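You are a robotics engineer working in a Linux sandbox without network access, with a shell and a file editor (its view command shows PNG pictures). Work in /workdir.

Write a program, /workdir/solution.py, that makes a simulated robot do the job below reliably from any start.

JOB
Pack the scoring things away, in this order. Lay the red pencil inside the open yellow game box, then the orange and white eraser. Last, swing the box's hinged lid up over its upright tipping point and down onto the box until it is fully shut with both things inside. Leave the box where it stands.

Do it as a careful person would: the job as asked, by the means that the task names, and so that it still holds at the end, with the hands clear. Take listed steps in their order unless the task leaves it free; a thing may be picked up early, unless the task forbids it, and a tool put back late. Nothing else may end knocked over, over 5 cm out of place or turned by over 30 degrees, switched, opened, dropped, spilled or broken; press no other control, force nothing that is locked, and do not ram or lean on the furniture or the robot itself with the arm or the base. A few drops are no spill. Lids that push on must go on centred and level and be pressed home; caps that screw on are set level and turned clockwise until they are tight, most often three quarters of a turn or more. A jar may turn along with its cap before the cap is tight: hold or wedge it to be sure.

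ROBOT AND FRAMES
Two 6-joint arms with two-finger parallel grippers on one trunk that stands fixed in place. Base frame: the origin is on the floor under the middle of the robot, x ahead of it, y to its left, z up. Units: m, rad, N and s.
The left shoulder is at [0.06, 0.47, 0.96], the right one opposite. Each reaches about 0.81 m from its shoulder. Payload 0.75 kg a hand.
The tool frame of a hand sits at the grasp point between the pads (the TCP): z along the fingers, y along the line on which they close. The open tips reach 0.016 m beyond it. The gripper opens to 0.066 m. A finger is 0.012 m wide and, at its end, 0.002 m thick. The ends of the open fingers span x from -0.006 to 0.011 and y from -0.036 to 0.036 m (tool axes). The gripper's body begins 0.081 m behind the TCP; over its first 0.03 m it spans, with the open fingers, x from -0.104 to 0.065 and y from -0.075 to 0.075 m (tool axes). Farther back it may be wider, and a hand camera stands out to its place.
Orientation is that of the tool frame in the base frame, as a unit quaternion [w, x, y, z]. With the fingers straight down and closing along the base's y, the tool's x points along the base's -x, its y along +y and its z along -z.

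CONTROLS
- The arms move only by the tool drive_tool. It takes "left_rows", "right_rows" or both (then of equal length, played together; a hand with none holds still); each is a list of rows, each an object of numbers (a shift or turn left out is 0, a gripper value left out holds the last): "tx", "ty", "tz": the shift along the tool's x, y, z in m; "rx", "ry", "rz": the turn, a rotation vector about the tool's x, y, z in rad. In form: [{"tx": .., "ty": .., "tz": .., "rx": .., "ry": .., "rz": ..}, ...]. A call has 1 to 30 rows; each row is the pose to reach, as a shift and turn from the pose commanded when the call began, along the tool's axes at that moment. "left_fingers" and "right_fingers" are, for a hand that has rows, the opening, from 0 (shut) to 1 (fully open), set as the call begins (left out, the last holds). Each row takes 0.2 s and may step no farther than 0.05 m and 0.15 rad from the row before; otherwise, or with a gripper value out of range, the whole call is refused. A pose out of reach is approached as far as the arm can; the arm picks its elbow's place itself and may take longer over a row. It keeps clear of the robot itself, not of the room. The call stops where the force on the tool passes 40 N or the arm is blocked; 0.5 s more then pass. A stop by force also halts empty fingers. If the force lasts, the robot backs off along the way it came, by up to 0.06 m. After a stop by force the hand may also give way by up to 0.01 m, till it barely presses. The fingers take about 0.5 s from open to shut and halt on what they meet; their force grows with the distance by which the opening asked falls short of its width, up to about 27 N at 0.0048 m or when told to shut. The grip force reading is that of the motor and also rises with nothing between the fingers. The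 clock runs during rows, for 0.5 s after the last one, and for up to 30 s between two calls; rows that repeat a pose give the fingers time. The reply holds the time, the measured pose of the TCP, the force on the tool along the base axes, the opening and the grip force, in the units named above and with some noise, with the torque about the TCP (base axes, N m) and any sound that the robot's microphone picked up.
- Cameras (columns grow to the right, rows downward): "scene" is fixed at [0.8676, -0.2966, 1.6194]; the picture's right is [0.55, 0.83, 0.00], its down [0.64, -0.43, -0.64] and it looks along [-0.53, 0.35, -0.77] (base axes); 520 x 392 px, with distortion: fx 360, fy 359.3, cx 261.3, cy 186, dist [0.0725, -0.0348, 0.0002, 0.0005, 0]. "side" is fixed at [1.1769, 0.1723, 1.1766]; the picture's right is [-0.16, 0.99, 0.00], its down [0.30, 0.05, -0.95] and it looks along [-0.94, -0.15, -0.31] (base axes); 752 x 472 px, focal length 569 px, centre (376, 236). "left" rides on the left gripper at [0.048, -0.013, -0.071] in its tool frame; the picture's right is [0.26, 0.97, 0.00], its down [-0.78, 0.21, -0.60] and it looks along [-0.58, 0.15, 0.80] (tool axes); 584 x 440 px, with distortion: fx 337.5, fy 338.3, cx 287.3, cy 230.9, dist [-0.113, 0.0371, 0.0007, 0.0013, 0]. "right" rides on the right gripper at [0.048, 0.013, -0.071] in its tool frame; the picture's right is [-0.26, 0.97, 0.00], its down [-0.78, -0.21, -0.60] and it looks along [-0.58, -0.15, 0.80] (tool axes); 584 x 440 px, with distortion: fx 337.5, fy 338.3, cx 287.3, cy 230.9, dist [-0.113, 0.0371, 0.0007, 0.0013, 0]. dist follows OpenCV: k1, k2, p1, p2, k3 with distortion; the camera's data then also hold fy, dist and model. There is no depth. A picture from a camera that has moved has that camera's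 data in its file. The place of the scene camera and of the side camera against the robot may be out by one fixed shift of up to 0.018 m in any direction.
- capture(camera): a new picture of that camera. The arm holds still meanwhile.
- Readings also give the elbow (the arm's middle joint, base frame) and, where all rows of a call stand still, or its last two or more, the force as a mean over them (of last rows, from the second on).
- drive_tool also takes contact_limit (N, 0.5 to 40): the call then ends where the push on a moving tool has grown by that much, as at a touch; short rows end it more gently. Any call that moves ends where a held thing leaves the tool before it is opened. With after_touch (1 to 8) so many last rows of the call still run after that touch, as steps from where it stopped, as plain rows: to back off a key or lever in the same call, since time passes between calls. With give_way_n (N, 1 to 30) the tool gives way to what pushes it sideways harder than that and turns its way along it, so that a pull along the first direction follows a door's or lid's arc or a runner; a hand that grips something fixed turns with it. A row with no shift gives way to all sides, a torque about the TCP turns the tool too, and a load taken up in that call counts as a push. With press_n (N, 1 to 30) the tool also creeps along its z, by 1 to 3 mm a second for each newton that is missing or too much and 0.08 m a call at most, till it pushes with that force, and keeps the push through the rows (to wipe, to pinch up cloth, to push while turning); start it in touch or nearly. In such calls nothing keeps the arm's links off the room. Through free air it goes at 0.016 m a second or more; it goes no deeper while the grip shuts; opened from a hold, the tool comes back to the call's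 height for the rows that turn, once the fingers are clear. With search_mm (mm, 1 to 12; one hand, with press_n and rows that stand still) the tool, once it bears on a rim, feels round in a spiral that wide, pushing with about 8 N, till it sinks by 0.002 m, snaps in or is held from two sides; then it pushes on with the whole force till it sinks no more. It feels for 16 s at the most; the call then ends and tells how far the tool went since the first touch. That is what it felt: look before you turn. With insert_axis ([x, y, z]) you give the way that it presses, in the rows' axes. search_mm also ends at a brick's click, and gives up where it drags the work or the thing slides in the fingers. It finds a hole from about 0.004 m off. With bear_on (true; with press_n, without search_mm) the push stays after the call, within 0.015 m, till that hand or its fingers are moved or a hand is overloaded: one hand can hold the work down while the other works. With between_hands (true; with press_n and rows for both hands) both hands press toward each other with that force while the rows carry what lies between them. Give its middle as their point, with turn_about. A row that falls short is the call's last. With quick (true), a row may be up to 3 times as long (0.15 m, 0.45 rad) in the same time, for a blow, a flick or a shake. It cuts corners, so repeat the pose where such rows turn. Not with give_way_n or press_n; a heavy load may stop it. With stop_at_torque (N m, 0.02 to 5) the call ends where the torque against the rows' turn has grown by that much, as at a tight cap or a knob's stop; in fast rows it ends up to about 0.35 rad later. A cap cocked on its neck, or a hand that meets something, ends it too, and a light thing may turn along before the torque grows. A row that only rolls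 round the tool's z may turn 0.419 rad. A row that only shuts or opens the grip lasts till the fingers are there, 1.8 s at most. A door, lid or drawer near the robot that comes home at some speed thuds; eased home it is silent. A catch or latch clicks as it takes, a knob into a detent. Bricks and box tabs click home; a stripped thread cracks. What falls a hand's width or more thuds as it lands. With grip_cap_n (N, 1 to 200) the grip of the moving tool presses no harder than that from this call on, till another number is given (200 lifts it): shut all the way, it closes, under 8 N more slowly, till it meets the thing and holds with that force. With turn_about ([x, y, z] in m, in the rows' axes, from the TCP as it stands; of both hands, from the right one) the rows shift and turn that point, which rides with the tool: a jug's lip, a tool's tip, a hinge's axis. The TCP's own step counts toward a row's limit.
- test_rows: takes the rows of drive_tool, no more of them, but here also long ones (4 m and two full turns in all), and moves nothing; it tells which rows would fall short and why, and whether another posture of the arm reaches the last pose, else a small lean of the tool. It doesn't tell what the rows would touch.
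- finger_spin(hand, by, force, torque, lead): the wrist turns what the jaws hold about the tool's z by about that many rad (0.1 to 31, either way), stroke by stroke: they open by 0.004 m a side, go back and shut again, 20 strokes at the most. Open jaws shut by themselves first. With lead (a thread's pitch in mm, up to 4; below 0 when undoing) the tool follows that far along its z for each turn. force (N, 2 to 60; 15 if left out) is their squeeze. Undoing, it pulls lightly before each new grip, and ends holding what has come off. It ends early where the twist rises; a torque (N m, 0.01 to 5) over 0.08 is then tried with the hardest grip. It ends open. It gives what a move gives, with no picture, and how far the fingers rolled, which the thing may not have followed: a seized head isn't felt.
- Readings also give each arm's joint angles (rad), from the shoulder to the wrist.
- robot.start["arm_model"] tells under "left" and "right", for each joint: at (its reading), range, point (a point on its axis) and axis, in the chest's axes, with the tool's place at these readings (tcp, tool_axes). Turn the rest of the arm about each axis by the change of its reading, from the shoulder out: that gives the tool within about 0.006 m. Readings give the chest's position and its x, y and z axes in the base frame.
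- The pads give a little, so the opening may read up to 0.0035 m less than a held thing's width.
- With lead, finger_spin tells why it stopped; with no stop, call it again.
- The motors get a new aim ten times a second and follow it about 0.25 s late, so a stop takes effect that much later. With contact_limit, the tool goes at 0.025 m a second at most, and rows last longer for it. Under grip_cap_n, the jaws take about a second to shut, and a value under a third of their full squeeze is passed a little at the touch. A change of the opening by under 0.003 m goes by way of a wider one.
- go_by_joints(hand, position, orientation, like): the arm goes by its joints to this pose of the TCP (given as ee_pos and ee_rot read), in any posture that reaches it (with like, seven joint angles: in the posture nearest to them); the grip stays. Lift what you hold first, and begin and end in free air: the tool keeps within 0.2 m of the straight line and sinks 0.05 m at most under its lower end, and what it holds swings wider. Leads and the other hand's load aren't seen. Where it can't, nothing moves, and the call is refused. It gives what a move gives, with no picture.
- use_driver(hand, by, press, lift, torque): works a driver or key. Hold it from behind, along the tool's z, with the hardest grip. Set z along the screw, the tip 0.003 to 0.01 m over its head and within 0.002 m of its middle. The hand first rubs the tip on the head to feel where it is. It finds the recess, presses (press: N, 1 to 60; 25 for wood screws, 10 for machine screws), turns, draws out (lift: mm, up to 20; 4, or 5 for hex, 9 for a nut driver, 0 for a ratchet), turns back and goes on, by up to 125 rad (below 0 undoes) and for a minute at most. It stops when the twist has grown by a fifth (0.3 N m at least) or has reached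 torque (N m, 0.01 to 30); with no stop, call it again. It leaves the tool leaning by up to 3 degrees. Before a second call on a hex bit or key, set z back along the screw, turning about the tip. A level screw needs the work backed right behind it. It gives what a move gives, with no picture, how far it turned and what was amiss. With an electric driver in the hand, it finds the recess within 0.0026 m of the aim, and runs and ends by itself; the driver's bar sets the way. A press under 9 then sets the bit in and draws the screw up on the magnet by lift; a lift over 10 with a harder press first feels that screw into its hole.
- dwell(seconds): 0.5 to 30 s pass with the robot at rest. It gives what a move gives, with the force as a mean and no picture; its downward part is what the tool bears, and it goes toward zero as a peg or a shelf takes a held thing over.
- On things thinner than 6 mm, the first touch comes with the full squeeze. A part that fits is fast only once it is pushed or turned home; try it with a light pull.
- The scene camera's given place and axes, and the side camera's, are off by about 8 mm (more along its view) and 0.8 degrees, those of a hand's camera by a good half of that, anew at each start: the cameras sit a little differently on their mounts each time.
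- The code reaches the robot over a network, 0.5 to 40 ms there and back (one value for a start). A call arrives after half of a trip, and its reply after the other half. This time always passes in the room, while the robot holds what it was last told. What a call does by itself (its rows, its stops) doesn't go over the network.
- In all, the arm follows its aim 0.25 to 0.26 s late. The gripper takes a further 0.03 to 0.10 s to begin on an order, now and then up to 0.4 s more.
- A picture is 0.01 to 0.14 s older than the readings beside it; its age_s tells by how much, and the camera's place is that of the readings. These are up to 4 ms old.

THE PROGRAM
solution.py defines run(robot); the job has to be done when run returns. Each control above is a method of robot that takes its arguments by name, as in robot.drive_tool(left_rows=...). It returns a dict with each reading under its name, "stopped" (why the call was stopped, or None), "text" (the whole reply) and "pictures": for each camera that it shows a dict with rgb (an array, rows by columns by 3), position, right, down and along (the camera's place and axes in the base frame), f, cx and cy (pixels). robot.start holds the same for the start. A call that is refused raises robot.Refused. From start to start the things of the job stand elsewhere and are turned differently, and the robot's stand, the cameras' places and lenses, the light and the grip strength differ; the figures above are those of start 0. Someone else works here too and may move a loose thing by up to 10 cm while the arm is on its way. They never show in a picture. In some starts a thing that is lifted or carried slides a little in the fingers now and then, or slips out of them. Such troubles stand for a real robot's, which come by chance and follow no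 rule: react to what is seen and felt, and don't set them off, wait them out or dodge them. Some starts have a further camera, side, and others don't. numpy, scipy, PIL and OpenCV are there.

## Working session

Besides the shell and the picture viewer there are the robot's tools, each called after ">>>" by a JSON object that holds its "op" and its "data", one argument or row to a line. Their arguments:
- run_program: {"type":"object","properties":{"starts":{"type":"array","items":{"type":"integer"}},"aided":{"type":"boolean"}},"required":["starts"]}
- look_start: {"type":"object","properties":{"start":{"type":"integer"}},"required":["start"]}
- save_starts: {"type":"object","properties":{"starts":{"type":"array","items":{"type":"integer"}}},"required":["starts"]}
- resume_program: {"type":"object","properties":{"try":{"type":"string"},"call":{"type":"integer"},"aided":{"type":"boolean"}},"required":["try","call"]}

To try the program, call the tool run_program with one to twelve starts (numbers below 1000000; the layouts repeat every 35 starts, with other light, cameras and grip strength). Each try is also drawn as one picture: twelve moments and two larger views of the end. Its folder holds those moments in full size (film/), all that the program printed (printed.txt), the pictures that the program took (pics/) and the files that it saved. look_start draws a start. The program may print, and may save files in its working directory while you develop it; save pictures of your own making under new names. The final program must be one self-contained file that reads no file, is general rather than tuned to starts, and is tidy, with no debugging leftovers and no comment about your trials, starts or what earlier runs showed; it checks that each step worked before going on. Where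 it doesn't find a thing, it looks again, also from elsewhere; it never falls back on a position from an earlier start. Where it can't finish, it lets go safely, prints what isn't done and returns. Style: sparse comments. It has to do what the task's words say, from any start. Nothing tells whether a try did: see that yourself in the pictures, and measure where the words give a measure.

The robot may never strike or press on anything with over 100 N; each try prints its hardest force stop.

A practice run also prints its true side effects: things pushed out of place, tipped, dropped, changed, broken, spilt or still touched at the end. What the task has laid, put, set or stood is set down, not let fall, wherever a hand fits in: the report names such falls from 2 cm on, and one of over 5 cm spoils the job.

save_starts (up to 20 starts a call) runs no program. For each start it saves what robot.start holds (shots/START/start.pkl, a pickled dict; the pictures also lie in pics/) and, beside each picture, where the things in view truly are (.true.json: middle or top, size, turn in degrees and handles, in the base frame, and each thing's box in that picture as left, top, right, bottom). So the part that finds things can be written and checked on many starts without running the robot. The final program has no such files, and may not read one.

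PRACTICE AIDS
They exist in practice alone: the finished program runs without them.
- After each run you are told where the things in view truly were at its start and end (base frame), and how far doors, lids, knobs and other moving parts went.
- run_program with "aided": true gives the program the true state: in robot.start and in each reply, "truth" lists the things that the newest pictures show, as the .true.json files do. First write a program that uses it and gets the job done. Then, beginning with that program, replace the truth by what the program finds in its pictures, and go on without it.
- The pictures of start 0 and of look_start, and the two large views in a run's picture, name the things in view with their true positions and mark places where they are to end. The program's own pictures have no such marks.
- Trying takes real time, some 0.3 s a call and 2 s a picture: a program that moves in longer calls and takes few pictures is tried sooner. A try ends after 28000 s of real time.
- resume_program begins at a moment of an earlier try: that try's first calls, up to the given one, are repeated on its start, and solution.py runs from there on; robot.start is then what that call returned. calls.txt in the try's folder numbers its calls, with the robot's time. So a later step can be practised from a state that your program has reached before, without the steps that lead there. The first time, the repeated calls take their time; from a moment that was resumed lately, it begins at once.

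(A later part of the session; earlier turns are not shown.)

```bash
cd /workdir && cat src/a_kin.py src/b_cam.py src/c_model.py
```

```text
from collections import namedtuple

import cv2
import numpy as np
from scipy.sparse.csgraph import dijkstra
from scipy.spatial.transform import Rotation

UP = np.array([0.0, 0.0, 1.0])
UPPER, FORE, HAND_LEN, CRANK = 0.3058, 0.3, 0.1998, 0.196
TOOL_AT_ZERO = np.array([[0.0, 0, 1], [0, 1, 0], [-1, 0, 0]])


def unit(v):
    v = np.asarray(v, float)
    return v / np.maximum(np.linalg.norm(v, axis=-1, keepdims=True), 1e-12)


def wrap(a):
    return (a + np.pi) % (2 * np.pi) - np.pi


def ramp(x, a, b):
    return np.clip((x - a) / (b - a), 0, 1)


def rot(vec):
    return Rotation.from_rotvec(np.reshape(vec, (-1, 3))).as_matrix().reshape(np.shape(vec) + (3,))


def rotvec(R):
    return Rotation.from_matrix(R).as_rotvec()


def axis_rot(axis, a):
    a = np.asarray(a, float)
    i, j = (axis + 1) % 3, (axis + 2) % 3
    R = np.zeros(a.shape + (3, 3))
    R[..., axis, axis] = 1
    R[..., i, i] = R[..., j, j] = np.cos(a)
    R[..., j, i] = np.sin(a)
    R[..., i, j] = -np.sin(a)
    return R


def pose(R, p):
    R, p = np.asarray(R, float), np.asarray(p, float)
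    T = np.zeros(np.broadcast_shapes(R.shape[:-2], p.shape[:-1]) + (4, 4))
    T[..., :3, :3], T[..., :3, 3], T[..., 3, 3] = R, p, 1
    return T


def inv(T):
    Rt = np.swapaxes(T[..., :3, :3], -1, -2)
    return pose(Rt, -(Rt @ T[..., :3, 3:])[..., 0])


def apply(T, pts):
    return np.asarray(pts, float) @ np.swapaxes(T[..., :3, :3], -1, -2) + (
        T[..., None, :3, 3] if T.ndim > 2 else T[:3, 3])


def shifted(T, d):
    return pose(T[..., :3, :3], T[..., :3, 3] + d)


def nudged(T, twist):
    return T @ pose(rot(twist[..., :3]), twist[..., 3:6])


def twist_of(T):
    return np.r_[rotvec(T[:3, :3]), T[:3, 3]]


def aimed(z, y, p):
    """Pose at p with this z axis and its y axis as near as can be to y."""
    z = unit(z)
    x = unit(np.cross(y, z))
    return pose(np.stack([x, np.cross(z, x), np.broadcast_to(z, x.shape)], -1), p)


def flat(x, y, yaw, z):
    return pose(axis_rot(2, yaw), np.stack(np.broadcast_arrays(x, y, z), -1))


def combinations(*values):
    return [g.ravel() for g in np.meshgrid(*values, indexing="ij")]


def between(A, B, s):
    turn = rotvec(A[:3, :3].T @ B[:3, :3])
    s = np.asarray(s, float)[..., None]
    return pose(A[:3, :3] @ rot(s * turn), A[:3, 3] + s * (B[:3, 3] - A[:3, 3]))


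def gap(A, B):
    return np.linalg.norm(A[:3, 3] - B[:3, 3]), np.linalg.norm(rotvec(A[:3, :3].T @ B[:3, :3]))


class Chain:
    """Kinematics of one arm. Joints: waist, shoulder, elbow, roll, pitch, roll."""

    REAL = [0, 1, 3, 4, 5, 6]

    def __init__(self, start, side):
        model = start["arm_model"][side]
        self.shoulder = np.add(start["chest position"], model["point"][1])
        mirror = np.sign(model["axis"][0][2])
        self.sign = np.array([mirror, 1, 1, mirror, 1, mirror])
        self.low, self.high = np.array(model["range"])[self.REAL].T
        # A straight elbow or wrist is singular.
        self.low[2], self.low[4] = CRANK + 0.2, 0.15

    def from_reading(self, angles):
        return np.array(angles)[self.REAL] * self.sign

    def links(self, q):
        """Tool pose, elbow and wrist."""
        yaw = axis_rot(2, q[..., 0])
        elbow = self.shoulder + UPPER * (yaw @ axis_rot(1, q[..., 1] + CRANK))[..., 2]
        fore = yaw @ axis_rot(1, q[..., 1] + q[..., 2] - np.pi / 2)
        wrist = elbow + FORE * fore[..., 0]
        R = fore @ axis_rot(0, q[..., 3]) @ axis_rot(1, q[..., 4]) @ axis_rot(0, q[..., 5]) @ TOOL_AT_ZERO
        return pose(R, wrist + HAND_LEN * R[..., 2]), elbow, wrist

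    def fk(self, q):
        return self.links(q)[0]

    def axes(self, q):
        """Direction of each joint's axis and a point on it."""
        T, elbow, wrist = self.links(q)
        yaw = axis_rot(2, q[0])
        fore = yaw @ axis_rot(1, q[1] + q[2] - np.pi / 2) @ axis_rot(0, q[3])
        return (np.array([UP, yaw[:, 1], yaw[:, 1], fore[:, 0], fore[:, 1], T[:3, 2]]),
                np.array([self.shoulder, self.shoulder, elbow, wrist, wrist, wrist]))

    def gravity(self, q):
        along, at = self.axes(q)
        weights = [(7.8, 0.3 * at[1] + 0.7 * at[2], 2), (7.4, 0.4 * at[2] + 0.6 * at[3], 3),
                   (7.8, apply(self.fk(q), [-0.012, 0, -0.11]), 6)]
        return sum(w * (np.cross(p - at, -UP) * along).sum(1) * (np.arange(6) < n) for w, p, n in weights)

    def ik(self, T):
        """Elbow-up joints for a pose, and how far they stay within reach and range (below 0: not)."""
        w = T[..., :3, 3] - HAND_LEN * T[..., :3, 2] - self.shoulder
        r, d = np.hypot(w[..., 0], w[..., 1]), np.linalg.norm(w, axis=-1)
        bend = np.arccos(np.clip((d * d - UPPER ** 2 - FORE ** 2) / (2 * UPPER * FORE), -1, 1))
        q0 = np.arctan2(w[..., 1], w[..., 0])
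        q1 = np.arctan2(r, w[..., 2]) - np.arctan2(FORE * np.sin(bend), UPPER + FORE * np.cos(bend)) - CRANK
        q2 = bend + CRANK
        fore = axis_rot(2, q0) @ axis_rot(1, q1 + q2 - np.pi / 2)
        M = np.swapaxes(fore, -1, -2) @ T[..., :3, :3] @ TOOL_AT_ZERO.T
        q = np.stack([q0, q1, q2, np.arctan2(M[..., 1, 0], -M[..., 2, 0]), np.arccos(np.clip(M[..., 0, 0], -1, 1)),
                      np.arctan2(M[..., 0, 1], M[..., 0, 2])], -1)
        return q, np.minimum(q - self.low, self.high - q).min(-1)


class View:
    """A picture with its lens, its camera's pose and the pixels that the arms cover."""

    def __init__(self, name, pic, joints=None):
        self.name, self.joints, self.rgb = name, joints, pic["rgb"]
        self.h, self.w = self.rgb.shape[:2]
        self.f = np.array([pic["f"], pic.get("fy", pic["f"])])
        self.c = np.array([pic["cx"], pic["cy"]])
        self.dist = np.array(pic.get("dist", np.zeros(5)), float)
        axes = np.stack([pic["right"], pic["down"], pic["along"]], 1)
        self.T = self.given = pose(Rotation.from_matrix(axes).as_matrix(), pic["position"])
        self.log = blur(np.log(self.rgb.astype(np.float32) + 20), 0.7)
        self.covered = np.zeros((self.h, self.w), np.float32)

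    def project(self, pts, T=None):
        """Pixels of points, and whether each lies in the picture."""
        T = self.T if T is None else T
        p = (pts - T[..., None, :3, 3]) @ T[..., :3, :3]
        z = np.maximum(p[..., 2], 1e-3)
        x, y = p[..., 0] / z, p[..., 1] / z
        r2 = np.minimum(x * x + y * y, 2.0)
        k1, k2, p1, p2, k3 = self.dist
        k = 1 + r2 * (k1 + r2 * (k2 + r2 * k3))
        u = (x * k + 2 * p1 * x * y + p2 * (r2 + 2 * x * x)) * self.f[0] + self.c[0]
        v = (y * k + 2 * p2 * x * y + p1 * (r2 + 2 * y * y)) * self.f[1] + self.c[1]
        inside = (r2 < 2.0) & (p[..., 2] > 0.01) & (u > 1) & (u < self.w - 2) & (v > 1) & (v < self.h - 2)
        return np.clip(np.stack([u, v], -1), -1e4, 1e4), inside

    def sees(self, pts, T=None):
        px, inside = self.project(pts, T)
        return px, inside & (lookup(self.covered, px) < 0.5)

    def cover_balls(self, centres, radii):
        depth = (centres - self.T[:3, 3]) @ self.T[:3, 2]
        for px, z, r in zip(self.project(centres)[0], depth, radii):
            if z > 2 * r:
                cv2.circle(self.covered, tuple(int(a) for a in px), int(self.f[0] * r / z) + 2, 1.0, -1)

    def cover_fingers(self, mount, balls):
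        near = np.zeros((self.h, self.w), np.uint8)
        for finger in (balls[balls[:, 1] > 0], balls[balls[:, 1] < 0]):
            pts = np.concatenate([finger[:, :3] + finger[:, 3:] * d for d in np.r_[np.eye(3), -np.eye(3)]])
            p = apply(inv(mount), pts)
            px = p[:, :2] / np.maximum(p[:, 2:], 0.004) * self.f * 0.95 + self.c
            cv2.fillConvexPoly(near, cv2.convexHull(px.astype(np.int32)), 1)
        dark = np.ptp(self.log, axis=-1) < 0.3
        dark &= self.log.mean(-1) < np.percentile(self.log.mean(-1)[near > 0], 70) + 0.25
        self.covered[grown(near, 4) | grown(grown(near, 30) & dark, 4)] = 1


def lookup(img, px):
    """Bilinear samples of an image at any array of pixel places."""
    rows = np.asarray(px, np.float32).reshape(-1, 2)
    n = len(rows)
    rows = np.concatenate([rows, np.zeros((1024 - n % 1024, 2), np.float32)]).reshape(-1, 1024, 2)
    out = cv2.remap(img, rows, None, cv2.INTER_LINEAR, borderMode=cv2.BORDER_REPLICATE)
    return out.reshape((-1,) + img.shape[2:])[:n].reshape(px.shape[:-1] + img.shape[2:])


def blur(img, sigma):
    return cv2.GaussianBlur(img, (0, 0), sigma)


def grown(mask, px):
    return cv2.dilate(mask.astype(np.uint8), cv2.getStructuringElement(cv2.MORPH_ELLIPSE, (2 * px + 1,) * 2)) > 0


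# The box's frame lies on the table under the middle of the hinge, x toward the front wall.
TABLE = 0.74
BOX_L, BOX_W, BOX_H, WALL, FLOOR = 0.28, 0.2, 0.035, 0.0025, 0.004
HINGE_Z, LID_L, FLAP, FLAP_AT = 0.037, 0.2855, 0.0145, 0.2805
WIDE_OPEN, PROPPED = np.radians(150), np.radians(100)
MAX_GAP, TIP_Z, PAD_X = 0.066, 0.016, 0.0022
GLASS_R, GLASS_FOOT, GLASS_H = 0.04, 0.029, 0.093
SIDES = {"left": 1, "right": -1}


def lid_frame(angle):
    """Lid in the box's frame: x from the hinge to the free edge, z out of its printed face."""
    return pose(axis_rot(1, -np.asarray(angle)), [0, 0, HINGE_Z])


def finger_balls(opening):
    balls = []
    for s in (1, -1):
        for t in (0.015, 0.1, 0.21, 0.34, 0.48, 0.64, 0.82, 1.0):
            r = 0.0012 + 0.009 * t
            balls += [[PAD_X + k * (0.004 + 0.023 * t - r), s * (opening / 2 + 0.007 * t + r), TIP_Z - 0.068 * t, r]
                      for k in (1, -1)]
    return np.array(balls)


def body_balls(side, opening):
    s = -SIDES[side]
    balls = [[x, k * (opening / 2 + 0.016), -0.068, 0.012] for x in (-0.008, 0.01) for k in (1, -1)]
    balls += [[x, y, -0.088, 0.016] for x in (-0.011, 0.009) for y in np.linspace(-0.064, 0.064, 7)]
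    balls += [[-0.08, y, -0.114, 0.029] for y in (-0.007, 0.007)]
    balls += [[0, 0, -0.118, 0.032], [-0.045, 0, -0.125, 0.02], [0.053, s * 0.014, -0.081, 0.014],
              [0.033, s * 0.007, -0.088, 0.008], [0, 0, -0.155, 0.042], [0, 0, -HAND_LEN, 0.042]]
    return np.array(balls)


def limb_balls(chain, elbow, wrist):
    fore = wrist[..., None, :] + np.linspace(0.14, 1, 7)[:, None] * (elbow - wrist)[..., None, :]
    upper = elbow[..., None, :] + np.array([0.2, 0.4, 0.6])[:, None] * (chain.shoulder - elbow)[..., None, :]
    return np.concatenate([fore, upper], -2), np.full(10, 0.04)


def slab(T, low, high):
    low, high = np.array(low, float), np.array(high, float)
    return T @ pose(np.eye(3), (low + high) / 2), (high - low) / 2


def slab_distance(pts, solid):
    T, half = solid
    x, y, z = np.moveaxis(np.abs((pts - T[:3, 3]) @ T[:3, :3]) - half, -1, 0)
    return corner_distance(corner_distance(x, y), z)


def corner_distance(side, over):
    return np.sqrt(np.maximum(side, 0) ** 2 + np.maximum(over, 0) ** 2) + np.minimum(np.maximum(side, over), 0)


def post_distance(pts, centre, radius, top):
    return corner_distance(np.hypot(pts[..., 0] - centre[0], pts[..., 1] - centre[1]) - radius, pts[..., 2] - top)


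def wall_distance(pts, B):
    return corner_distance(np.abs(inside_by(pts, B) - WALL / 2) - WALL / 2, pts[..., 2] - TABLE - BOX_H)


def wall_slabs(B):
    w = BOX_W / 2
    return [slab(B, [0, -w, 0], [WALL, w, BOX_H]), slab(B, [BOX_L - WALL, -w, 0], [BOX_L, w, BOX_H]),
            slab(B, [0, -w, 0], [BOX_L, WALL - w, BOX_H]), slab(B, [0, w - WALL, 0], [BOX_L, w, BOX_H])]


def lid_slabs(B, angle):
    T, w = B @ lid_frame(angle), BOX_W / 2
    return [slab(T, [0, -w, -0.001], [LID_L, w, 0.001]),
            slab(T, [FLAP_AT - 0.001, 0.004 - w, -FLAP], [FLAP_AT + 0.001, w - 0.004, 0])]


def inside_by(pts, B):
    """How far points lie inside the tray's outline (below 0: outside)."""
    d = np.abs((pts - B[:3, 3]) @ B[:3, :2] - [BOX_L / 2, 0]) - [BOX_L / 2, BOX_W / 2]
    return -corner_distance(d[..., 0], d[..., 1])


STAND = slab(np.eye(4), [-0.3, -0.62, 0.78], [0.17, 0.62, 0.833])
```

```bash
cd /workdir && cat src/d_edges.py src/e_world.py src/f_things.py
```

```text
Fit = namedtuple("Fit", "score match count change spread")


def blocked(eye, pts, solids):
    """Whether the line of sight to each point passes through one of the solids."""
    out = np.zeros(np.broadcast_shapes(np.shape(eye), pts.shape)[:-1], bool)
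    for T, half in solids:
        o = (eye - T[:3, 3]) @ T[:3, :3]
        d = (pts - T[:3, 3]) @ T[:3, :3] - o
        d = np.where(np.abs(d) < 1e-9, 1e-9, d)
        a, b = (-half - o) / d, (half - o) / d
        enter, leave = np.minimum(a, b).max(-1), np.maximum(a, b).min(-1)
        out |= (enter < leave) & (enter < 1) & (leave > 0)
    return out


def along_segments(segments, count):
    a, b = np.array(segments, float).transpose(1, 0, 2)
    s = (np.arange(count) + 0.5) / count
    return (a[:, None] + s[:, None] * (b - a)[:, None]).reshape(-1, 3), np.repeat(unit(b - a), count, 0)


def ring(x0, x1, w, z):
    c = [[x0, -w, z], [x1, -w, z], [x1, w, z], [x0, w, z]]
    return [(c[i], c[(i + 1) % 4]) for i in range(4)]


def box_outline(angle, count):
    """Points and directions on the edges of the tray and the lid, in the box's frame."""
    w, L = BOX_W / 2, lid_frame(angle)
    tray = ring(0, BOX_L, w, BOX_H) + ring(0, BOX_L, w, 0) + ring(WALL, BOX_L - WALL, w - WALL, FLOOR + 0.0007)
    lid = ring(0, LID_L, w + 0.0005, -0.0005)[:3] + [([FLAP_AT, 0.01 - w, -FLAP], [FLAP_AT, w - 0.01, -FLAP])]
    return along_segments(tray + [apply(L, edge) for edge in lid], count)


def unhidden(eye, pts, angle):
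    lid = slab(lid_frame(angle), [0.003, 0.002 - BOX_W / 2, 0], [FLAP_AT, BOX_W / 2 - 0.002, 0.0002])
    walls = [(T, half - 0.0003) for T, half in wall_slabs(np.eye(4))]
    return ~blocked(eye, pts + 0.003 * unit(eye - pts), walls + [lid])


def edge_field(view, weight=1.0):
    """Directions of a picture's edges, as doubled angles of near unit length."""
    gx, gy = cv2.Sobel(view.log, -1, 1, 0, scale=0.125), cv2.Sobel(view.log, -1, 0, 1, scale=0.125)
    xx, yy, xy = (gx * gx).sum(-1), (gy * gy).sum(-1), (gx * gy).sum(-1)
    scale = weight * (1 - view.covered) / (xx + yy + 0.04 ** 2)
    return (np.stack([xx - yy, 2 * xy], -1) * scale[..., None]).astype(np.float32)


def near_yellow(view):
    r, g, b = np.moveaxis(blur(view.rgb.astype(np.float32), 1.0), -1, 0) + 4
    yellow = ramp(1 - b / g, 0.15, 0.35) * ramp(g / r, 0.5, 0.6) * ramp(g / r, 1.15, 1.05) * ramp(r, 25, 45)
    return cv2.dilate(yellow, np.ones((5, 5)))


def edge_normals(view, pts, along, T):
    t = unit(view.project(pts + 0.002 * along, T)[0] - view.project(pts, T)[0])
    return np.stack([-t[..., 1], t[..., 0]], -1)


def field_score(view, field, pts, normals, T):
    px, inside = view.project(pts, T)
    f, nx, ny = lookup(field, px), normals[..., 0], normals[..., 1]
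    return ((f[..., 0] * (nx * nx - ny * ny) + f[..., 1] * 2 * nx * ny) * inside).sum(-1)


def nearest_edges(img, px, n, spread, faint=0.02):
    """For each point, the offset along its normal to the likeliest image edge, and its weight."""
    reach = int(np.ceil(2.5 * spread)) + 2
    s = np.arange(-reach, reach + 1)
    t = np.stack([n[:, 1], -n[:, 0]], -1)
    grid = px[:, None, None] + s[:, None, None] * n[:, None, None] + np.arange(-3, 4, 1.5)[:, None] * t[:, None, None]
    profile = lookup(img, grid).mean(2)
    m = np.linalg.norm(profile[:, 2:] - profile[:, :-2], axis=-1) / 2
    a, b, c = m[:, :-2], m[:, 1:-1], m[:, 2:]
    at = s[2:-2] + np.clip((a - c) / np.minimum(2 * (a + c - 2 * b), -1e-9), -0.5, 0.5)
    strength = np.where((b >= a) & (b > c), b * b / (b * b + faint ** 2), 0)
    like = strength * (0.6 + 0.4 * b / (b + 4 * faint)) * np.exp(-0.5 * (at / spread) ** 2)
    k = like.argmax(1)
    i = np.arange(len(k))
    return at[i, k], like[i, k]


def refine_outline(view, camera, angle, prior, y):
    """Fits y, a twist of the camera (in the box's frame) and a turn of the lid, to the picture's edges."""
    stiffness = np.linalg.inv(prior)
    for spread in (7, 5, 4, 3, 2.5, 2, 1.5, 1.3, 1.3):
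        T = nudged(camera, y)
        pts, along = box_outline(angle + y[6], 32)
        px, ok = view.sees(pts, T)
        ok &= unhidden(T[:3, 3], pts, angle + y[6])
        if ok.sum() < 12:
            return None
        pts, px, n = pts[ok], px[ok], edge_normals(view, pts[ok], along[ok], T)
        offset, weight = nearest_edges(view.log, px, n, spread)
        moved = list(view.project(pts, nudged(camera, y[:6] + 1e-5 * np.eye(6)))[0])
        moved.append(view.project(box_outline(angle + y[6] + 1e-5, 32)[0][ok], T)[0])
        J = ((np.array(moved) - px) * n).sum(-1).T / 1e-5
        pull = J.T * weight / (1.5 * spread) ** 2
        y = y + np.linalg.solve(pull @ J + stiffness, pull @ offset - stiffness @ y)
    score = weight.sum() - 0.3 * len(weight) - 0.5 * y @ stiffness @ y
    return Fit(score, weight.mean(), len(weight), y, np.linalg.inv(0.5 * pull @ J + stiffness))


def fit_outline(view, camera, angle, prior, rng, tries=4):
    field = blur(edge_field(view, near_yellow(view)), 3)
    guesses = np.r_[np.zeros((1, 7)), rng.normal(size=(2400, 7)) @ np.linalg.cholesky(prior).T * 1.2]
    guesses[:, 6] = np.round(guesses[:, 6] / 0.03) * 0.03
    scores = -0.05 * (guesses @ np.linalg.inv(prior) * guesses).sum(1)
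    for turn in np.unique(guesses[:, 6]):
        pts, along = box_outline(angle + turn, 10)
        ok = unhidden(camera[:3, 3], pts, angle + turn)
        pick = guesses[:, 6] == turn
        normals = edge_normals(view, pts[ok], along[ok], camera)
        scores[pick] += field_score(view, field, pts[ok], normals, nudged(camera, guesses[pick]))
    marks = apply(inv(nudged(camera, guesses)), box_outline(angle, 1)[0])
    marks = unit(marks) * view.f[0]
    fits = []
    for _ in range(tries):
        i = scores.argmax()
        fits.append(refine_outline(view, camera, angle, prior, guesses[i]))
        scores[np.linalg.norm(marks - marks[i], axis=-1).mean(1) < 6] = -np.inf
    return max(filter(None, fits), default=None, key=lambda fit: fit.score)


def box_candidates(views, angle, count):
    """Likeliest places (x, y, heading) of the box on the whole table, best first."""
    x, y = combinations(np.arange(0.26, 0.76, 0.016), np.arange(-0.4, 0.4, 0.016))
    headings = np.arange(0, 2 * np.pi, np.pi / 36)
    pts, along = box_outline(angle, 6)
    places = np.array([[x - BOX_L / 2 * np.cos(a), y - BOX_L / 2 * np.sin(a), 0 * x + a] for a in headings])
    places = places.transpose(0, 2, 1)
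    scores = np.zeros(places.shape[:2])
    for view in views:
        field = blur(edge_field(view, near_yellow(view)), 2.5)
        for i, place in enumerate(places):
            T = inv(flat(*place.T, TABLE)) @ view.T
            ok = unhidden(T[:, :3, 3].mean(0), pts, angle)
            scores[i] += field_score(view, field, pts[ok], edge_normals(view, pts[ok], along[ok], T), T)
    places, scores, found = places.reshape(-1, 3), scores.ravel(), []
    for _ in range(count):
        found.append(places[scores.argmax()])
        d = places - found[-1]
        scores[(np.hypot(d[:, 0], d[:, 1]) < 0.03) & (np.abs(wrap(d[:, 2])) < 0.2)] = -np.inf
    return found


class World:
    """Kalman estimate of the box, its lid, and the errors of the cameras and the arms' joints."""

    SLOTS = {"box": np.arange(4), "scene": np.arange(4, 10), "side": np.arange(10, 16),
             "left": np.arange(16, 28), "right": np.arange(28, 40)}

    def __init__(self, chains):
        self.chains, self.rng = chains, np.random.default_rng(0)
        self.glasses, self.laid = [], {}
        self.x = np.zeros(40)
        self.x[3] = WIDE_OPEN
        fixed = [0.01] * 3 + [0.011] * 3
        arm = [0.02, 0.015, 0.015, 0.05, 0.035, 0.035] + [0.006] * 3 + [0.004] * 3
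        self.P = np.diag(np.square([0.015, 0.015, 0.06, 0.04] + 2 * fixed + 2 * arm))
        for side, chain in chains.items():
            # Over the table, the fingertips lie within some millimetres of their reading.
            q = chain.ik(aimed(-UP, [0, 1, 0], [0.45, 0.2 * SIDES[side], TABLE + 0.05]))[0]
            self.correct(self.tip_slope(side, q), np.zeros(3), 0.005)

    @property
    def box(self):
        return flat(*self.x[:3], TABLE)

    @property
    def lid(self):
        return self.x[3]

    def solids(self):
        return wall_slabs(self.box) + lid_slabs(self.box, self.lid)

    def offsets(self, side):
        return self.x[self.SLOTS[side][:6]]

    def tip_slope(self, side, q):
        along, at = self.chains[side].axes(q)
        J = np.zeros((3, 40))
        J[:, self.SLOTS[side][:6]] = np.cross(along, apply(self.chains[side].fk(q), [0, 0, TIP_Z]) - at).T
        return J

    def correct(self, J, error, sigma):
        gain = self.P @ J.T @ np.linalg.inv(J @ self.P @ J.T + sigma ** 2 * np.eye(len(J)))
        self.x, self.P = self.x + gain @ error, self.P - gain @ J @ self.P

    def loosen(self, shift=0.0, turn=0.0, lid=0.0):
        self.P[:4, :4] += np.diag(np.square([shift, shift, turn, lid]))

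    def set_box(self, slots, values, sigmas):
        self.x[slots] = values
        self.P[slots, :] = self.P[:, slots] = 0
        self.P[slots, slots] = np.square(sigmas)

    def camera(self, view, x):
        error = x[self.SLOTS[view.name]]
        if view.name not in SIDES:
            return nudged(view.given, error)
        fk = self.chains[view.name].fk
        return nudged(fk(view.joints + error[:6]) @ inv(fk(view.joints)) @ view.given, error[6:])

    def observe(self, view, tries=4):
        """Takes in what a picture shows of the box and sets the picture's pose. Returns the fit if it is good."""
        def in_box(x):
            return inv(flat(*x[:3], TABLE)) @ self.camera(view, x)

        camera, J = in_box(self.x), np.zeros((7, 40))
        for i in np.r_[0:3, self.SLOTS[view.name]]:
            J[:6, i] = twist_of(inv(camera) @ in_box(self.x + 1e-5 * np.eye(40)[i])) / 1e-5
        J[6, 3] = 1
        noise = [0.009] * 3 + [0.002] * 3 if view.name in SIDES else [0.0015] * 3 + [0.001] * 3
        prior = J @ self.P @ J.T + np.diag(np.square(noise + [0.006]))
        fit = fit_outline(view, camera, self.lid, prior, self.rng, tries)
        good = fit is not None and fit.match > 0.52 and fit.score > 10
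        if good:
            gain = self.P @ J.T @ np.linalg.inv(prior)
            self.x, self.P = self.x + gain @ fit.change, self.P - gain @ (prior - fit.spread) @ gain.T
        view.T = self.camera(view, self.x)
        return fit if good else None

    def try_out(self, views, slots, guesses, sigmas):
        """Keeps the guess at the box's state that fits the pictures best. Returns whether any fits."""
        x, P = self.x, self.P
        best = 40, x, P
        for guess in guesses:
            self.x, self.P = x.copy(), P.copy()
            self.set_box(slots, guess, sigmas)
            score = sum(fit.score for fit in (self.observe(view, 2) for view in views) if fit)
            if score > best[0]:
                best = score, self.x, self.P
        _, self.x, self.P = best
        for view in views:
            view.T = self.camera(view, self.x)
        return self.x is not x

    def find_box(self, views):
        for view in views:
            view.T = self.camera(view, self.x)
        return self.try_out(views, [0, 1, 2], box_candidates(views, self.lid, 6), [0.012, 0.012, 0.05])

    def find_lid(self, views):
        return self.try_out(views, [3], np.r_[self.lid, np.linspace(0, WIDE_OPEN, 14)], 0.07)


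# size is the whole thing, with room for its uneven ends; paint is its red or orange part.
Kind = namedtuple("Kind", "name size paint orange openings held")
PENCIL = Kind("pencil", (0.184, 0.008, 0.008), (0.158, 0.0075, 0.007), False, (0.036, 0.024), (0.0025, 0.011))
ERASER = Kind("eraser", (0.078, 0.022, 0.012), (0.04, 0.022, 0.012), True, (0.05, 0.038), (0.008, 0.032))
Sighting = namedtuple("Sighting", "pose score seen")


def ground(world, xy):
    return TABLE + FLOOR * (inside_by(np.r_[xy[:2], 0], world.box) > 0)


def sight(world, view, pts, T):
    """How well a camera at T shows each point, from 0 to 1."""
    eye = T[..., None, :3, 3]
    distance = np.linalg.norm(eye - pts, axis=-1)
    px, seen = view.sees(pts, T)
    seen &= ~blocked(eye, pts, [(S, half + 0.004) for S, half in world.solids()] + [STAND])
    border = np.minimum(px, [view.w, view.h] - px).min(-1)
    return seen * ramp(border, -20, 40) * ramp((eye - pts)[..., 2] / distance, 0.1, 0.75) * ramp(distance, 1.3, 0.35)


def level_grid(centre, half, step):
    x, y = (np.arange(-round(h / step), round(h / step) + 1) * step for h in half)
    return np.stack(np.broadcast_arrays(x[:, None], y, 0), -1) + centre


def background(img, radius):
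    return cv2.medianBlur(np.clip(img * 80 + 100, 0, 255).astype(np.uint8), 2 * radius + 1) / np.float32(80) - 1.25


def mean_over(img, shape):
    return cv2.filter2D(img, -1, (shape / max(shape.sum(), 1)).astype(np.float32), borderType=cv2.BORDER_CONSTANT)


def match_paint(world, view, kind, centre, half, step, yaws, count=1):
    """Slides the thing's outline over a top view of the red or orange in a picture."""
    eye, centre = view.T[:3, 3], np.r_[centre[:2], ground(world, centre)]
    distance, pts = np.linalg.norm(eye - centre), level_grid(centre, half, step)
    px, seen = view.sees(pts)
    seen &= ~blocked(eye, pts, wall_slabs(world.box) + [(T, h + 0.002) for T, h in lid_slabs(world.box, world.lid)])
    r, g, b = np.moveaxis(lookup(view.log, px), -1, 0)
    excess = r - g - background(np.where(seen, r - g, 0.1), int(0.045 / step))
    red = ramp(excess, 0.06, 0.26 if kind.orange else 0.26 - 0.1 * min(distance, 1))
    if kind.orange:
        paint = red * ramp((g - b) / np.maximum(r - g, 0.2), 0.3, 0.55)
    else:
        paint = red * ramp((g - b - background(g - b, int(0.03 / step))) / np.maximum(excess, 0.15), 0.9, 0.5)
    # Printed things have other colours close by.
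    printed = grown(seen & ((r - g < -0.2) | (g - b < -0.25)), round(0.008 / step))
    inner = (seen * (paint - 0.3) / 0.7).astype(np.float32)
    outer = (seen * np.maximum(2.5 * red, 1.5 * printed)).astype(np.float32)
    length, width, height = kind.paint
    patch = level_grid(centre, [length / 2 + 0.05] * 2, step)
    blurred = round((0.002 + distance * 0.006) / step)
    shapes = [blocked(eye, patch, [slab(flat(*centre[:2], yaw, centre[2]), [-length / 2, -width / 2, -1e-4],
                                        [length / 2, width / 2, height])]) for yaw in yaws]
    scores = np.array([mean_over(inner, s) - mean_over(outer, grown(s, blurred + round(0.024 / step)) & ~grown(s, blurred))
                       for s in shapes])
    scores -= 0.05 * np.linalg.norm(pts - centre, axis=-1)
    found = []
    for _ in range(count):
        k, i, j = np.unravel_index(scores.argmax(), scores.shape)
        found.append(Sighting(flat(*pts[i, j, :2], yaws[k], centre[2]), scores[k, i, j],
                              mean_over(seen.astype(np.float32), shapes[k])[i, j]))
        scores[:, np.linalg.norm(pts - pts[i, j], axis=-1) < 0.6 * kind.size[0]] = -1
    return found


def sightings(world, view, kind, centre=(0.5, 0.0), half=(0.38, 0.64)):
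    """Where a picture shows the thing, best first."""
    found = []
    for rough in match_paint(world, view, kind, centre, half, 0.003, np.arange(0, np.pi, np.pi / 30), 2):
        if rough.score > 0.1:
            yaw = np.arctan2(rough.pose[1, 0], rough.pose[0, 0])
            turns = np.arange(0, np.pi, np.pi / 45) if kind.orange else np.linspace(-0.16, 0.16, 13)
            found += match_paint(world, view, kind, rough.pose[:3, 3], [kind.paint[0] / 2 + 0.05] * 2, 0.0015, yaw + turns)
    return sorted((s for s in found if s.score > max(0.3, 0.5 * s.seen)), key=lambda s: -s.score)


def glass_scores(world, view, places):
    """How well the rim and the foot of a tumbler at each place match the picture, and whether it would show."""
    a = np.linspace(0, 2 * np.pi, 24, endpoint=False)
    out = np.c_[np.cos(a), np.sin(a), 0 * a]
    pts = places[..., None, :] + np.r_[GLASS_R * out + GLASS_H * UP, GLASS_FOOT * out]
    normals = edge_normals(view, pts, np.tile(np.cross(UP, out), (2, 1)), view.T)
    scores = field_score(view, blur(edge_field(view), 1.0), pts, normals, view.T) / 48
    middle = places + GLASS_H / 2 * UP
    shown = view.sees(pts)[1].mean(-1) * ~blocked(view.T[:3, 3], middle, world.solids())
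    return scores * (shown > 0), shown
```

```bash
cd /workdir && cat src/g_plan.py src/m_arm.py
```

```text
Room = namedtuple("Room", "spare tips body")
Grasp = namedtuple("Grasp", "cost pitch opening path grip")
Place = namedtuple("Place", "cost path spot")
Route = namedtuple("Route", "cost path")
Swing = namedtuple("Swing", "cost edge flip steps")
JOINT_REACH = np.array([0.5, 0.45, 0.35, 0.16, 0.2, 0.09])
DOWN, NO_LOAD = np.diag([-1.0, 1, -1]), np.zeros((0, 4))
HOVER, CARRY, RELEASE = 0.034, 0.052, 0.01
BITE, PLAY, RIM_GAP = 0.021, 0.009, 0.007


def thing_balls(kind, T):
    length, width, height = kind.size
    r = height / 2
    x, y = combinations(np.linspace(-1, 1, int(length / 0.014)) * (length / 2 - r), np.unique([r - width / 2, width / 2 - r]))
    return np.c_[apply(T, np.c_[x, y, 0 * x + r]), 0 * x + r]


def travel(a, b):
    return np.linalg.norm((b - a) * JOINT_REACH, axis=-1)


def dense(path, step=0.008):
    return np.concatenate([np.linspace(a, b, int(travel(a, b) / step) + 2) for a, b in zip(path, path[1:])])


def standing(R, spot, opening):
    """Tool poses with the lowest edge of the fingertips resting at a spot."""
    balls = finger_balls(opening)
    tip = R @ np.array([PAD_X, 0, TIP_Z])
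    lowest = (R[..., 2, :] @ balls[:, :3].T - balls[:, 3]).min(-1)
    return pose(R, spot - np.concatenate([tip[..., :2], lowest[..., None]], -1))


def fork(edge, flip, angle, dip, veer, radius, bite=BITE, carry=0.0, out=0.0):
    """Pose in the box's frame, and opening, of fingers that lie loosely astride a side edge of the lid.

    carry 1 puts the edge on the finger inside the lid, -1 on the one outside; out draws the fingers back.
    """
    L = lid_frame(angle)
    radial, normal, inward = L[..., :3, 0], L[..., :3, 2], np.array([0, -edge, 0])
    z = np.stack(np.broadcast_arrays(np.sin(veer) * np.cos(dip), -edge * np.cos(veer) * np.cos(dip), -np.sin(dip)), -1)
    slant = np.arctan2((z * normal).sum(-1), z @ inward)
    opening = (2 * PLAY + BITE * np.abs(np.tan(slant))) / np.cos(slant)
    deep = bite + opening / 2 * np.abs(np.sin(slant))
    across = (bite - BITE / 2) * np.tan(slant) + carry * PLAY
    tips = (L[..., :3, 3] + np.asarray(radius)[..., None] * radial + (deep - BOX_W / 2)[..., None] * inward
            + across[..., None] * normal)
    back = TIP_Z + out * (deep + opening / 2 * np.abs(np.sin(slant)) + 0.02) / (z @ inward)
    return aimed(z, flip * np.cross(radial, z), tips - back[..., None] * z), opening


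def lowest_angle(dip, veer, radius, bite=BITE):
    """The lid's angle when the finger under it is just clear of the tray's rim."""
    from_tip = (bite + 0.012 * np.abs(np.sin(veer))) / (np.cos(dip) * np.cos(veer))
    thickness = (0.0024 + 0.37 * from_tip) * np.hypot(1, np.tan(dip) / np.cos(veer))
    return (RIM_GAP + thickness + BOX_H - HINGE_Z) / radius


class Planner:
    """Chooses postures and paths for one arm. Costs are infinite for what does not fit."""

    def __init__(self, world, side):
        self.world, self.side, self.chain = world, side, world.chains[side]

    def room(self, Q, opening, load=NO_LOAD, margin=0.008, lid=None):
        """For each posture: the room to spare, and the heights of the fingers (or load) and of the rest."""
        world = self.world
        T, elbow, wrist = self.chain.links(Q)
        tips, body = np.r_[finger_balls(opening), load], body_balls(self.side, opening)
        limbs, thick = limb_balls(self.chain, elbow, wrist)
        pts = np.concatenate([apply(T, np.r_[tips, body][:, :3]), limbs], -2)
        radii, n = np.r_[tips[:, 3], body[:, 3], thick], len(tips)
        margins = np.r_[np.full(n, margin), 0.005 + 0.07 * np.linalg.norm(body[:, :3], axis=1), 0 * thick + 0.015]
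        solids = lid_slabs(world.box, world.lid if lid is None else lid) + [STAND]
        solids += [slab(T, [-k.size[0] / 2, -k.size[1] / 2, 0], [k.size[0] / 2, k.size[1] / 2, k.size[2]])
                   for k, T in world.laid.items()]
        d = np.min([wall_distance(pts, world.box)] + [slab_distance(pts, solid) for solid in solids], 0)
        for glass in world.glasses:
            d = np.minimum(d, post_distance(pts, glass, GLASS_R + 0.01, TABLE + GLASS_H + 0.003))
        height = pts[..., 2] - TABLE
        d[:, n:] = np.minimum(d[:, n:], height[:, n:])
        d[:, :-10] = np.minimum(d[:, :-10], post_distance(pts[:, :-10], self.chain.shoulder, 0.07, 1.02))
        own = np.linalg.norm(pts[:, n:-12, None] - limbs[:, None, 1:], axis=-1).min(-1)
        d[:, n:-12] = np.minimum(d[:, n:-12], own - 0.015)
        return Room((d - radii - margins).min(1), (height - radii)[:, :n].min(1), (height - radii)[:, n:].min(1))

    def rate(self, T, opening, **options):
        """Joints for tool poses, and a cost for tight room, joints near their ends and a low hand."""
        Q, slack = self.chain.ik(T)
        cost, ok = np.full(slack.shape, np.inf), slack > 0.08
        if ok.any():
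            room = self.room(Q[ok], opening, **options)
            strain = ramp(room.spare, 0.025, 0) ** 2 + ramp(slack[ok], 0.35, 0.08) ** 2 + ramp(room.body, 0.11, 0.02) / 2
            cost[ok] = np.where(room.spare > 0, strain, np.inf)
        return Q, cost

    def rate_lines(self, T, opening, **options):
        """As rate, for short runs of poses along the last axis."""
        Q, cost = self.rate(T, opening, **options)
        return Q, np.where(np.abs(np.diff(Q, axis=-2)).max((-1, -2)) < 0.45, cost.max(-1), np.inf)

    def route(self, start, goal, opening, load=NO_LOAD):
        """Joint path between two postures: high with an empty hand, low with a load."""
        ends, rng = self.room(np.array([start, goal]), opening, load), self.world.rng
        least_spare, least_height = min(0, ends.spare.min() - 0.002), min(0.024, ends.tips.min() - 0.002)

        def strain(Q):
            room = self.room(Q, opening, load)
            height = np.abs(room.tips - CARRY) / 0.02 if len(load) else 3 * ramp(room.tips, 0.13, 0.02)
            height += 3 * ramp(room.body, 0.12, 0.04) + 8 * ramp(room.spare, 0.025, -0.005) ** 2
            return np.where((room.spare > least_spare) & (room.tips > least_height), 1 + height, np.inf)

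        for spread in (0.05, 0.1, 0.16, 0.22):
            share = np.clip(rng.uniform(-0.3, 1.3, (240, 1)), 0, 1)
            noise = rng.normal(size=(240, 6)) * spread * rng.random((240, 1))
            T = nudged(self.chain.fk(start + share * (goal - start)), noise * [2, 2, 2, 0, 0, 0])
            noise[:, 5] = np.abs(noise[:, 5]) * 2 if spread > 0.1 or not len(load) else noise[:, 5] / 8
            Q, slack = self.chain.ik(shifted(T, noise[:, 3:]))
            nodes = np.r_[[start, goal], Q[slack > 0.08]]
            at = strain(nodes)
            nodes, at = nodes[at < np.inf], at[at < np.inf]
            length = travel(nodes[:, None], nodes)
            cost, tried = length * (at[:, None] + at) / 2 + 0.03, np.zeros(length.shape, bool)
            cost[0, 1] = cost[1, 0] = 0.01
            for left in range(250, -1, -1):
                total, after = dijkstra(cost if left else np.where(tried, cost, np.inf), indices=1, return_predecessors=True)
                if total[0] == np.inf:
                    break
                path = [0]
                while path[-1] != 1:
                    path.append(after[path[-1]])
                fresh = [(i, j) for i, j in zip(path, path[1:]) if not tried[i, j]]
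                if not fresh:
                    return Route(total[0], dense(nodes[path]))
                for i, j in fresh:
                    cost[i, j] = cost[j, i] = length[i, j] * strain(dense(nodes[[i, j]])).mean() + 0.03
                    tried[i, j] = tried[j, i] = True
        return Route(np.inf, None)

    def vantage(self, view, now, opening, targets, weights, reach):
        """Posture from which the hand's camera sees most of the weighted targets, and its merit."""
        rng, n, weights = self.world.rng, 3000, weights / weights.sum()
        mount = inv(self.chain.fk(view.joints)) @ view.given
        focus = targets[rng.choice(len(targets), (n, 3), p=weights)].mean(1)
        turn, rise = rng.uniform(0, 2 * np.pi, n), rng.uniform(0.5, 1.5, n)
        ray = np.c_[np.cos(turn) * np.cos(rise), np.sin(turn) * np.cos(rise), -np.sin(rise)]
        cameras = aimed(ray, rng.normal(size=(n, 3)), focus - ray * rng.uniform(*reach, (n, 1)))
        cameras = nudged(cameras, np.array([-0.2, 0, 0, 0, 0, 0]))
        Q, cost = self.rate(cameras @ inv(mount), opening, margin=0.03)
        cost += 2 * ramp((cameras @ inv(mount))[:, 2, 3] - TABLE, 0.14, 0.06) + 0.5 * travel(now, Q)
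        cost += 2 * ramp((cameras @ inv(mount))[:, 2, 2], -0.5, -0.1)
        Q, cameras, cost = Q[cost < np.inf], cameras[cost < np.inf], cost[cost < np.inf]
        if not len(Q):
            return None, -np.inf
        merit = sight(self.world, view, targets, cameras) @ weights - 0.15 * cost
        return Q[merit.argmax()], merit.max()

    def grasps(self, kind, thing, lid=None):
        """Ways to pinch a lying thing, best first; each path runs from the grip up to the hover."""
        turns, spots = ([0, 0.3, -0.3], [0]) if kind.orange else ([0], [0, 0.025, -0.025])
        back, turn, along, pitch, roll, slant = combinations([0, np.pi], turns, spots, np.linspace(-0.87, 0.87, 11),
                                                             [0, 0.17, -0.17], [0, 1])
        R = thing[:3, :3] @ axis_rot(2, back + turn) @ axis_rot(0, roll) @ axis_rot(1, pitch) @ DOWN
        way = np.where(slant[:, None], R[:, :, 2] / R[:, 2:, 2], UP)
        bias = 0.8 * pitch ** 2 + 3 * np.abs(roll) + 1.5 * np.abs(turn) + 14 * np.abs(along) + 0.1 * slant
        found = []
        for narrow, opening in enumerate(kind.openings):
            G = standing(R, thing[:3, 3] + along[:, None] * thing[:3, 0], opening)
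            Q, cost = self.rate_lines(shifted(G[:, None], way[:, None] * np.linspace(0, HOVER, 4)[:, None]), opening, lid=lid)
            cost += bias + 0.4 * narrow
            grips = inv(G) @ pose(thing[:3, :3] @ axis_rot(2, back + turn), thing[:3, 3])
            found += [Grasp(cost[i], pitch[i], opening, Q[i], grips[i]) for i in np.flatnonzero(cost < np.inf)]
        return sorted(found, key=lambda grasp: grasp.cost)

    def place(self, kind, grip, now, lid=None):
        """Where in the tray to lay the held thing, if need be rolled about its length; the path runs from there up."""
        x, y, yaw = combinations(np.linspace(0.04, 0.24, 9), np.linspace(-0.066, 0.066, 7), np.arange(0, 2 * np.pi, np.pi / 12))
        spots = self.world.box @ flat(x, y, yaw, FLOOR)
        ends = apply(spots, thing_balls(kind, np.eye(4))[:, :3])
        inside = inside_by(ends, self.world.box).min(1)
        ok = inside > 0.022
        for other, T in self.world.laid.items():
            apart = np.linalg.norm(ends[:, :, None] - thing_balls(other, T)[:, :3], axis=-1).min((1, 2))
            inside, ok = np.minimum(inside, apart - 0.01), ok & (apart > 0.032)
        best, opening = Place(np.inf, None, None), kind.size[1] + RELEASE
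        for roll in np.array([0, 1, -1, 2, -2]) * (0.2 if kind.orange else 0.3):
            if best.cost < 1.2 + 3 * abs(roll):
                break
            G = standing(spots[ok, :3, :3] @ axis_rot(0, roll) @ grip[:3, :3].T, spots[ok, :3, 3], opening)
            G[:, :2, 3] += (spots[ok] - G @ grip)[:, :2, 3]
            T = shifted(G[:, None], np.linspace(0, CARRY - FLOOR, 3)[:, None] * UP)
            Q, cost = self.rate_lines(T, opening, load=thing_balls(kind, grip), lid=lid)
            cost += 1.5 * ramp(inside[ok], 0.05, 0.02) + travel(now, Q[:, -1]) + 2 * abs(roll)
            if cost.min(initial=np.inf) < best.cost:
                best = Place(cost.min(), Q[cost.argmin()], spots[ok][cost.argmin()])
        return best

    def aside(self, kind, grip, origin, now):
        """A spot on the table, farther out, from where the held thing can be taken to the wide open box."""
        x, y, yaw = combinations(np.arange(0, 0.3, 0.03), np.arange(-0.21, 0.22, 0.03), np.arange(0, 2 * np.pi, np.pi / 6))
        spots = flat(origin[0] + x, origin[1] + y, yaw, TABLE)
        T = shifted((spots @ inv(grip))[:, None], np.linspace(0, CARRY, 3)[:, None] * UP)
        opening, load = kind.size[1] + RELEASE, thing_balls(kind, grip)
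        Q, cost = self.rate_lines(T, opening, load=load)
        cost += self.rate(standing(spots[:, :3, :3] @ DOWN, spots[:, :3, 3], 0), MAX_GAP, margin=0.03, lid=WIDE_OPEN)[1]
        cost += 6 * np.hypot(x, y) + travel(now, Q[:, -1])
        cost[(np.abs(y) > x + 0.02) | (inside_by(spots[:, :3, 3], self.world.box) > -0.06)] = np.inf
        best = Place(np.inf, None, None)
        for i in np.argsort(cost)[:24:3]:
            if cost[i] + 1 < best.cost:
                onward = min(Planner(self.world, side).transfer(kind, spots[i], now, WIDE_OPEN).cost for side in SIDES)
                if cost[i] + onward < best.cost:
                    best = Place(cost[i] + onward, Q[i], spots[i])
        return best

    def transfer(self, kind, thing, now, lid=None):
        """The best grasp that also lets this arm lay the thing in the tray; its cost counts both."""
        best, tried = Grasp(np.inf, 0, 0, None, None), set()
        for grasp in self.grasps(kind, thing, lid):
            if grasp.pitch not in tried and grasp.cost < best.cost - 0.6:
                tried.add(grasp.pitch)
                cost = self.place(kind, grasp.grip, grasp.path[-1], lid).cost + 0.3 * travel(now, grasp.path[-1])
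                if grasp.cost + cost < best.cost:
                    best = grasp._replace(cost=grasp.cost + cost)
        return best

    def swing(self, start, end):
        """The best way to lead the lid between two angles (end 0: down to the rim); steps hold angle, dip, veer, radius."""
        shapes = np.array(combinations(np.radians([20, 28, 36, 44]), np.radians(range(-42, 43, 14)), [0.12, 0.16, 0.2, 0.24]))
        dip, veer, radius = shapes
        near = (np.abs(shapes[:, :, None] - shapes[:, None]) < np.array([0.15, 0.25, 0.045])[:, None, None]).all(0)
        bias = 0.3 * (dip - 0.6) ** 2 + 0.5 * veer ** 2 + 3 * np.abs(radius - 0.21)
        angles, best = np.linspace(start, end or 0.1, int(abs(start - end) / 0.2) + 2), Swing(np.inf, 0, 0, None)
        for edge, flip in zip(*combinations([1, -1], [1, -1])):
            total, before, trail = None, None, []
            for i, angle in enumerate(angles):
                last = i == len(angles) - 1
                at = lowest_angle(*shapes) + PLAY / radius if last and not end else angle + 0 * dip
                Q, cost = self.rate_fork(edge, flip, at, shapes, i == 0 or last)
                cost += bias + (1.5 * (0.24 - radius) / 0.04 if last and not end else 0)
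                if i:
                    step = travel(before[:, None], Q)
                    sums = total[:, None] + np.where(near & (step < 0.16), 60 * step ** 2, np.inf)
                    trail.append(sums.argmin(0))
                    cost += sums.min(0)
                total, before = cost, Q
                if total.min() == np.inf:
                    break
            if total.min() / len(angles) < best.cost:
                chosen = [total.argmin()]
                for choice in trail[::-1]:
                    chosen.append(choice[chosen[-1]])
                steps = np.c_[angles, shapes.T[chosen[::-1]]]
                steps[-1, 0] = end or lowest_angle(*steps[-1, 1:])
                best = Swing(total.min() / len(angles), edge, flip, steps)
        return best

    def rate_fork(self, edge, flip, angles, shapes, entry):
        """Rates the fingers astride the lid, wherever it lies between them, and on entry also their way in."""
        poses, openings = fork(edge, flip, angles[:, None], *shapes[:, :, None], out=np.array([0, 0.5, 1] if entry else [0, 0]))
        Q, cost = self.chain.ik(self.world.box @ poses[:, 0])[0], np.full(len(angles), np.inf)
        groups = np.c_[np.ceil(openings[:, 0] / 0.004) * 0.004, np.round(angles / 0.01) * 0.01]
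        for opening, angle in np.unique(groups[groups[:, 0] < 0.06], axis=0):
            pick = (groups == [opening, angle]).all(1)
            cost[pick] = self.rate_lines(self.world.box @ poses[pick], opening, margin=0.003, lid=angle)[1]
        return Q, cost

    def press(self, now):
        """Path up from a spot near the front of the shut lid, for the closed fingertips."""
        x, y, yaw, pitch = combinations([0.17, 0.22, 0.26], [-0.07, 0, 0.07], np.arange(0, 2 * np.pi, np.pi / 6), np.linspace(-0.6, 0.6, 7))
        G = standing(axis_rot(2, yaw) @ axis_rot(1, pitch) @ DOWN, apply(self.world.box, np.c_[x, y, 0 * x + HINGE_Z]), 0)
        Q, cost = self.rate_lines(shifted(G[:, None], np.linspace(0.012, 0.06, 4)[:, None] * UP), 0, lid=0)
        cost += pitch ** 2 + 8 * (0.26 - x) + 2 * np.abs(y) + 0.5 * travel(now, Q[:, -1])
        return Place(cost.min(), Q[cost.argmin()], G[cost.argmin()])


class Setback(Exception):
    """A step did not work; it may be tried again."""


class Arm:
    """Moves one arm along joint paths, aiming ahead of its sag and friction."""

    def __init__(self, robot, readings, world, side):
        self.robot, self.readings, self.world, self.side = robot, readings, world, side
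        self.chain, self.plan = world.chains[side], Planner(world, side)
        self.home = np.array([0.3 * SIDES[side], -0.34, 1.585, 0, 1.6, 0])
        self.way, q = np.zeros(6), self.read_joints()
        self.aim = self.chain.fk(q + 0.45 * self.lead(q))

    def get(self, name):
        return self.readings[f"{self.side}_{name}"]

    def read_pose(self):
        w, x, y, z = self.get("ee_rot")
        return pose(Rotation.from_quat([x, y, z, w]).as_matrix(), self.get("ee_pos"))

    def read_joints(self):
        q = self.chain.from_reading(self.get("joint angles"))
        return self.chain.ik(self.read_pose())[0] if q[4] > 0.1 else q

    def joints(self):
        return self.read_joints() + self.world.offsets(self.side)

    def tool(self):
        return self.chain.fk(self.joints())

    def tip_height(self):
        balls = finger_balls(self.get("opening"))
        return (apply(self.tool(), balls[:, :3])[:, 2] - balls[:, 3]).min()

    def lead(self, q):
        load = self.chain.gravity(q)
        friction = np.array([2.6, 7, 8, 3, 3.6, 3.6]) + np.array([0, 1.65, 0, 0, 0, 0]) * load
        return 1e-3 * (0.9 * friction * self.way - np.array([0, 3.15, 1.9, 11, 3, 0]) * load)

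    def send(self, aims, opening=None):
        options = {} if opening is None else {f"{self.side}_fingers": float(min(opening / MAX_GAP, 1))}
        for batch in (aims[i:i + 30] for i in range(0, len(aims), 30)):
            rows = [dict(zip(("tx", "ty", "tz", "rx", "ry", "rz"), map(float, np.r_[D[:3, 3], rotvec(D[:3, :3])])))
                    for D in inv(self.aim) @ np.array(batch)]
            reply = self.robot.drive_tool(**{f"{self.side}_rows": rows}, **options)
            self.readings.update(reply)
            self.aim = batch[-1]
            if reply["stopped"] or gap(self.aim, self.read_pose())[0] > 0.05:
                self.aim = self.read_pose()
                raise Setback(reply["stopped"] or f"the {self.side} arm fell short")

    def follow(self, path, pace=0.012, opening=None):
        """Runs through postures at so many metres a row (one number, or one for each posture)."""
        Q = np.vstack([self.read_joints(), path - self.world.offsets(self.side)])
        shifts = np.linalg.norm(np.diff(self.chain.fk(Q)[:, :3, 3], axis=0), axis=1)
        rows = np.r_[0, np.cumsum(np.maximum(shifts, np.abs(np.diff(Q, axis=0)).max(1) / 3.5) / pace + 1e-9)]
        speeds = np.r_[1, np.full(int(rows[-1]), 2), 1]
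        at = np.cumsum(speeds) / speeds.sum() * rows[-1]
        aims, before = [self.aim], Q[0]
        for q in np.stack([np.interp(at, rows, c) for c in Q.T], 1):
            turned = np.abs(q - before) > 0.0015
            self.way, before = np.where(turned, np.sign(q - before), self.way), np.where(turned, q, before)
            aim = self.chain.fk(q + self.lead(q))
            parts = int(max(np.divide(gap(aims[-1], aim), [0.048, 0.145]))) + 1
            aims += list(between(aims[-1], aim, np.arange(1, parts + 1) / parts))
        self.send(aims[1:] + aims[-1:], opening)

    def line(self, T, pace=0.012):
        self.follow(self.chain.ik(between(self.tool(), T, np.linspace(0, 1, 6)[1:]))[0], pace)

    def route(self, goal, load=NO_LOAD):
        return self.plan.route(self.joints(), goal, self.get("opening"), load)

    def go(self, goal):
        self.take(self.route(goal).path)

    def take(self, path, load=NO_LOAD):
        if path is None:
            raise Setback(f"the {self.side} arm has no free path")
        room = self.plan.room(path, self.get("opening"), load)
        self.follow(path, 0.014 + 0.026 * ramp(np.minimum(room.spare, room.tips - 0.025), 0.005, 0.07))

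    def park(self):
        if travel(self.joints(), self.home) > 0.05:
            self.go(self.home)

    def fingers(self, opening, rows=2):
        self.send([self.aim] * rows, opening)

    def touch_down(self, floor, press=0.0):
        """Lowers the hand in short steps until it bears on something, then eases off. Returns the height reached."""
        heights, forces = [], []
        while self.tip_height() > floor - 0.014 and len(heights) < 40:
            self.send([shifted(self.aim, -0.002 * UP)] * 2)
            heights.append(self.read_pose()[2, 3])
            forces.append(self.get("ft_force")[2])
            for n in (2, 3, 4):
                if len(heights) > n and heights[-n - 1] - heights[-1] < 0.0015:
                    if forces[-1] - forces[-n - 1] > (3.5 if n < 4 else 1.5) + press:
                        height = self.tip_height()
                        self.send([shifted(self.aim, 0.002 * n * UP)] * 2)
                        return height
        raise Setback("the hand met nothing under it")
```

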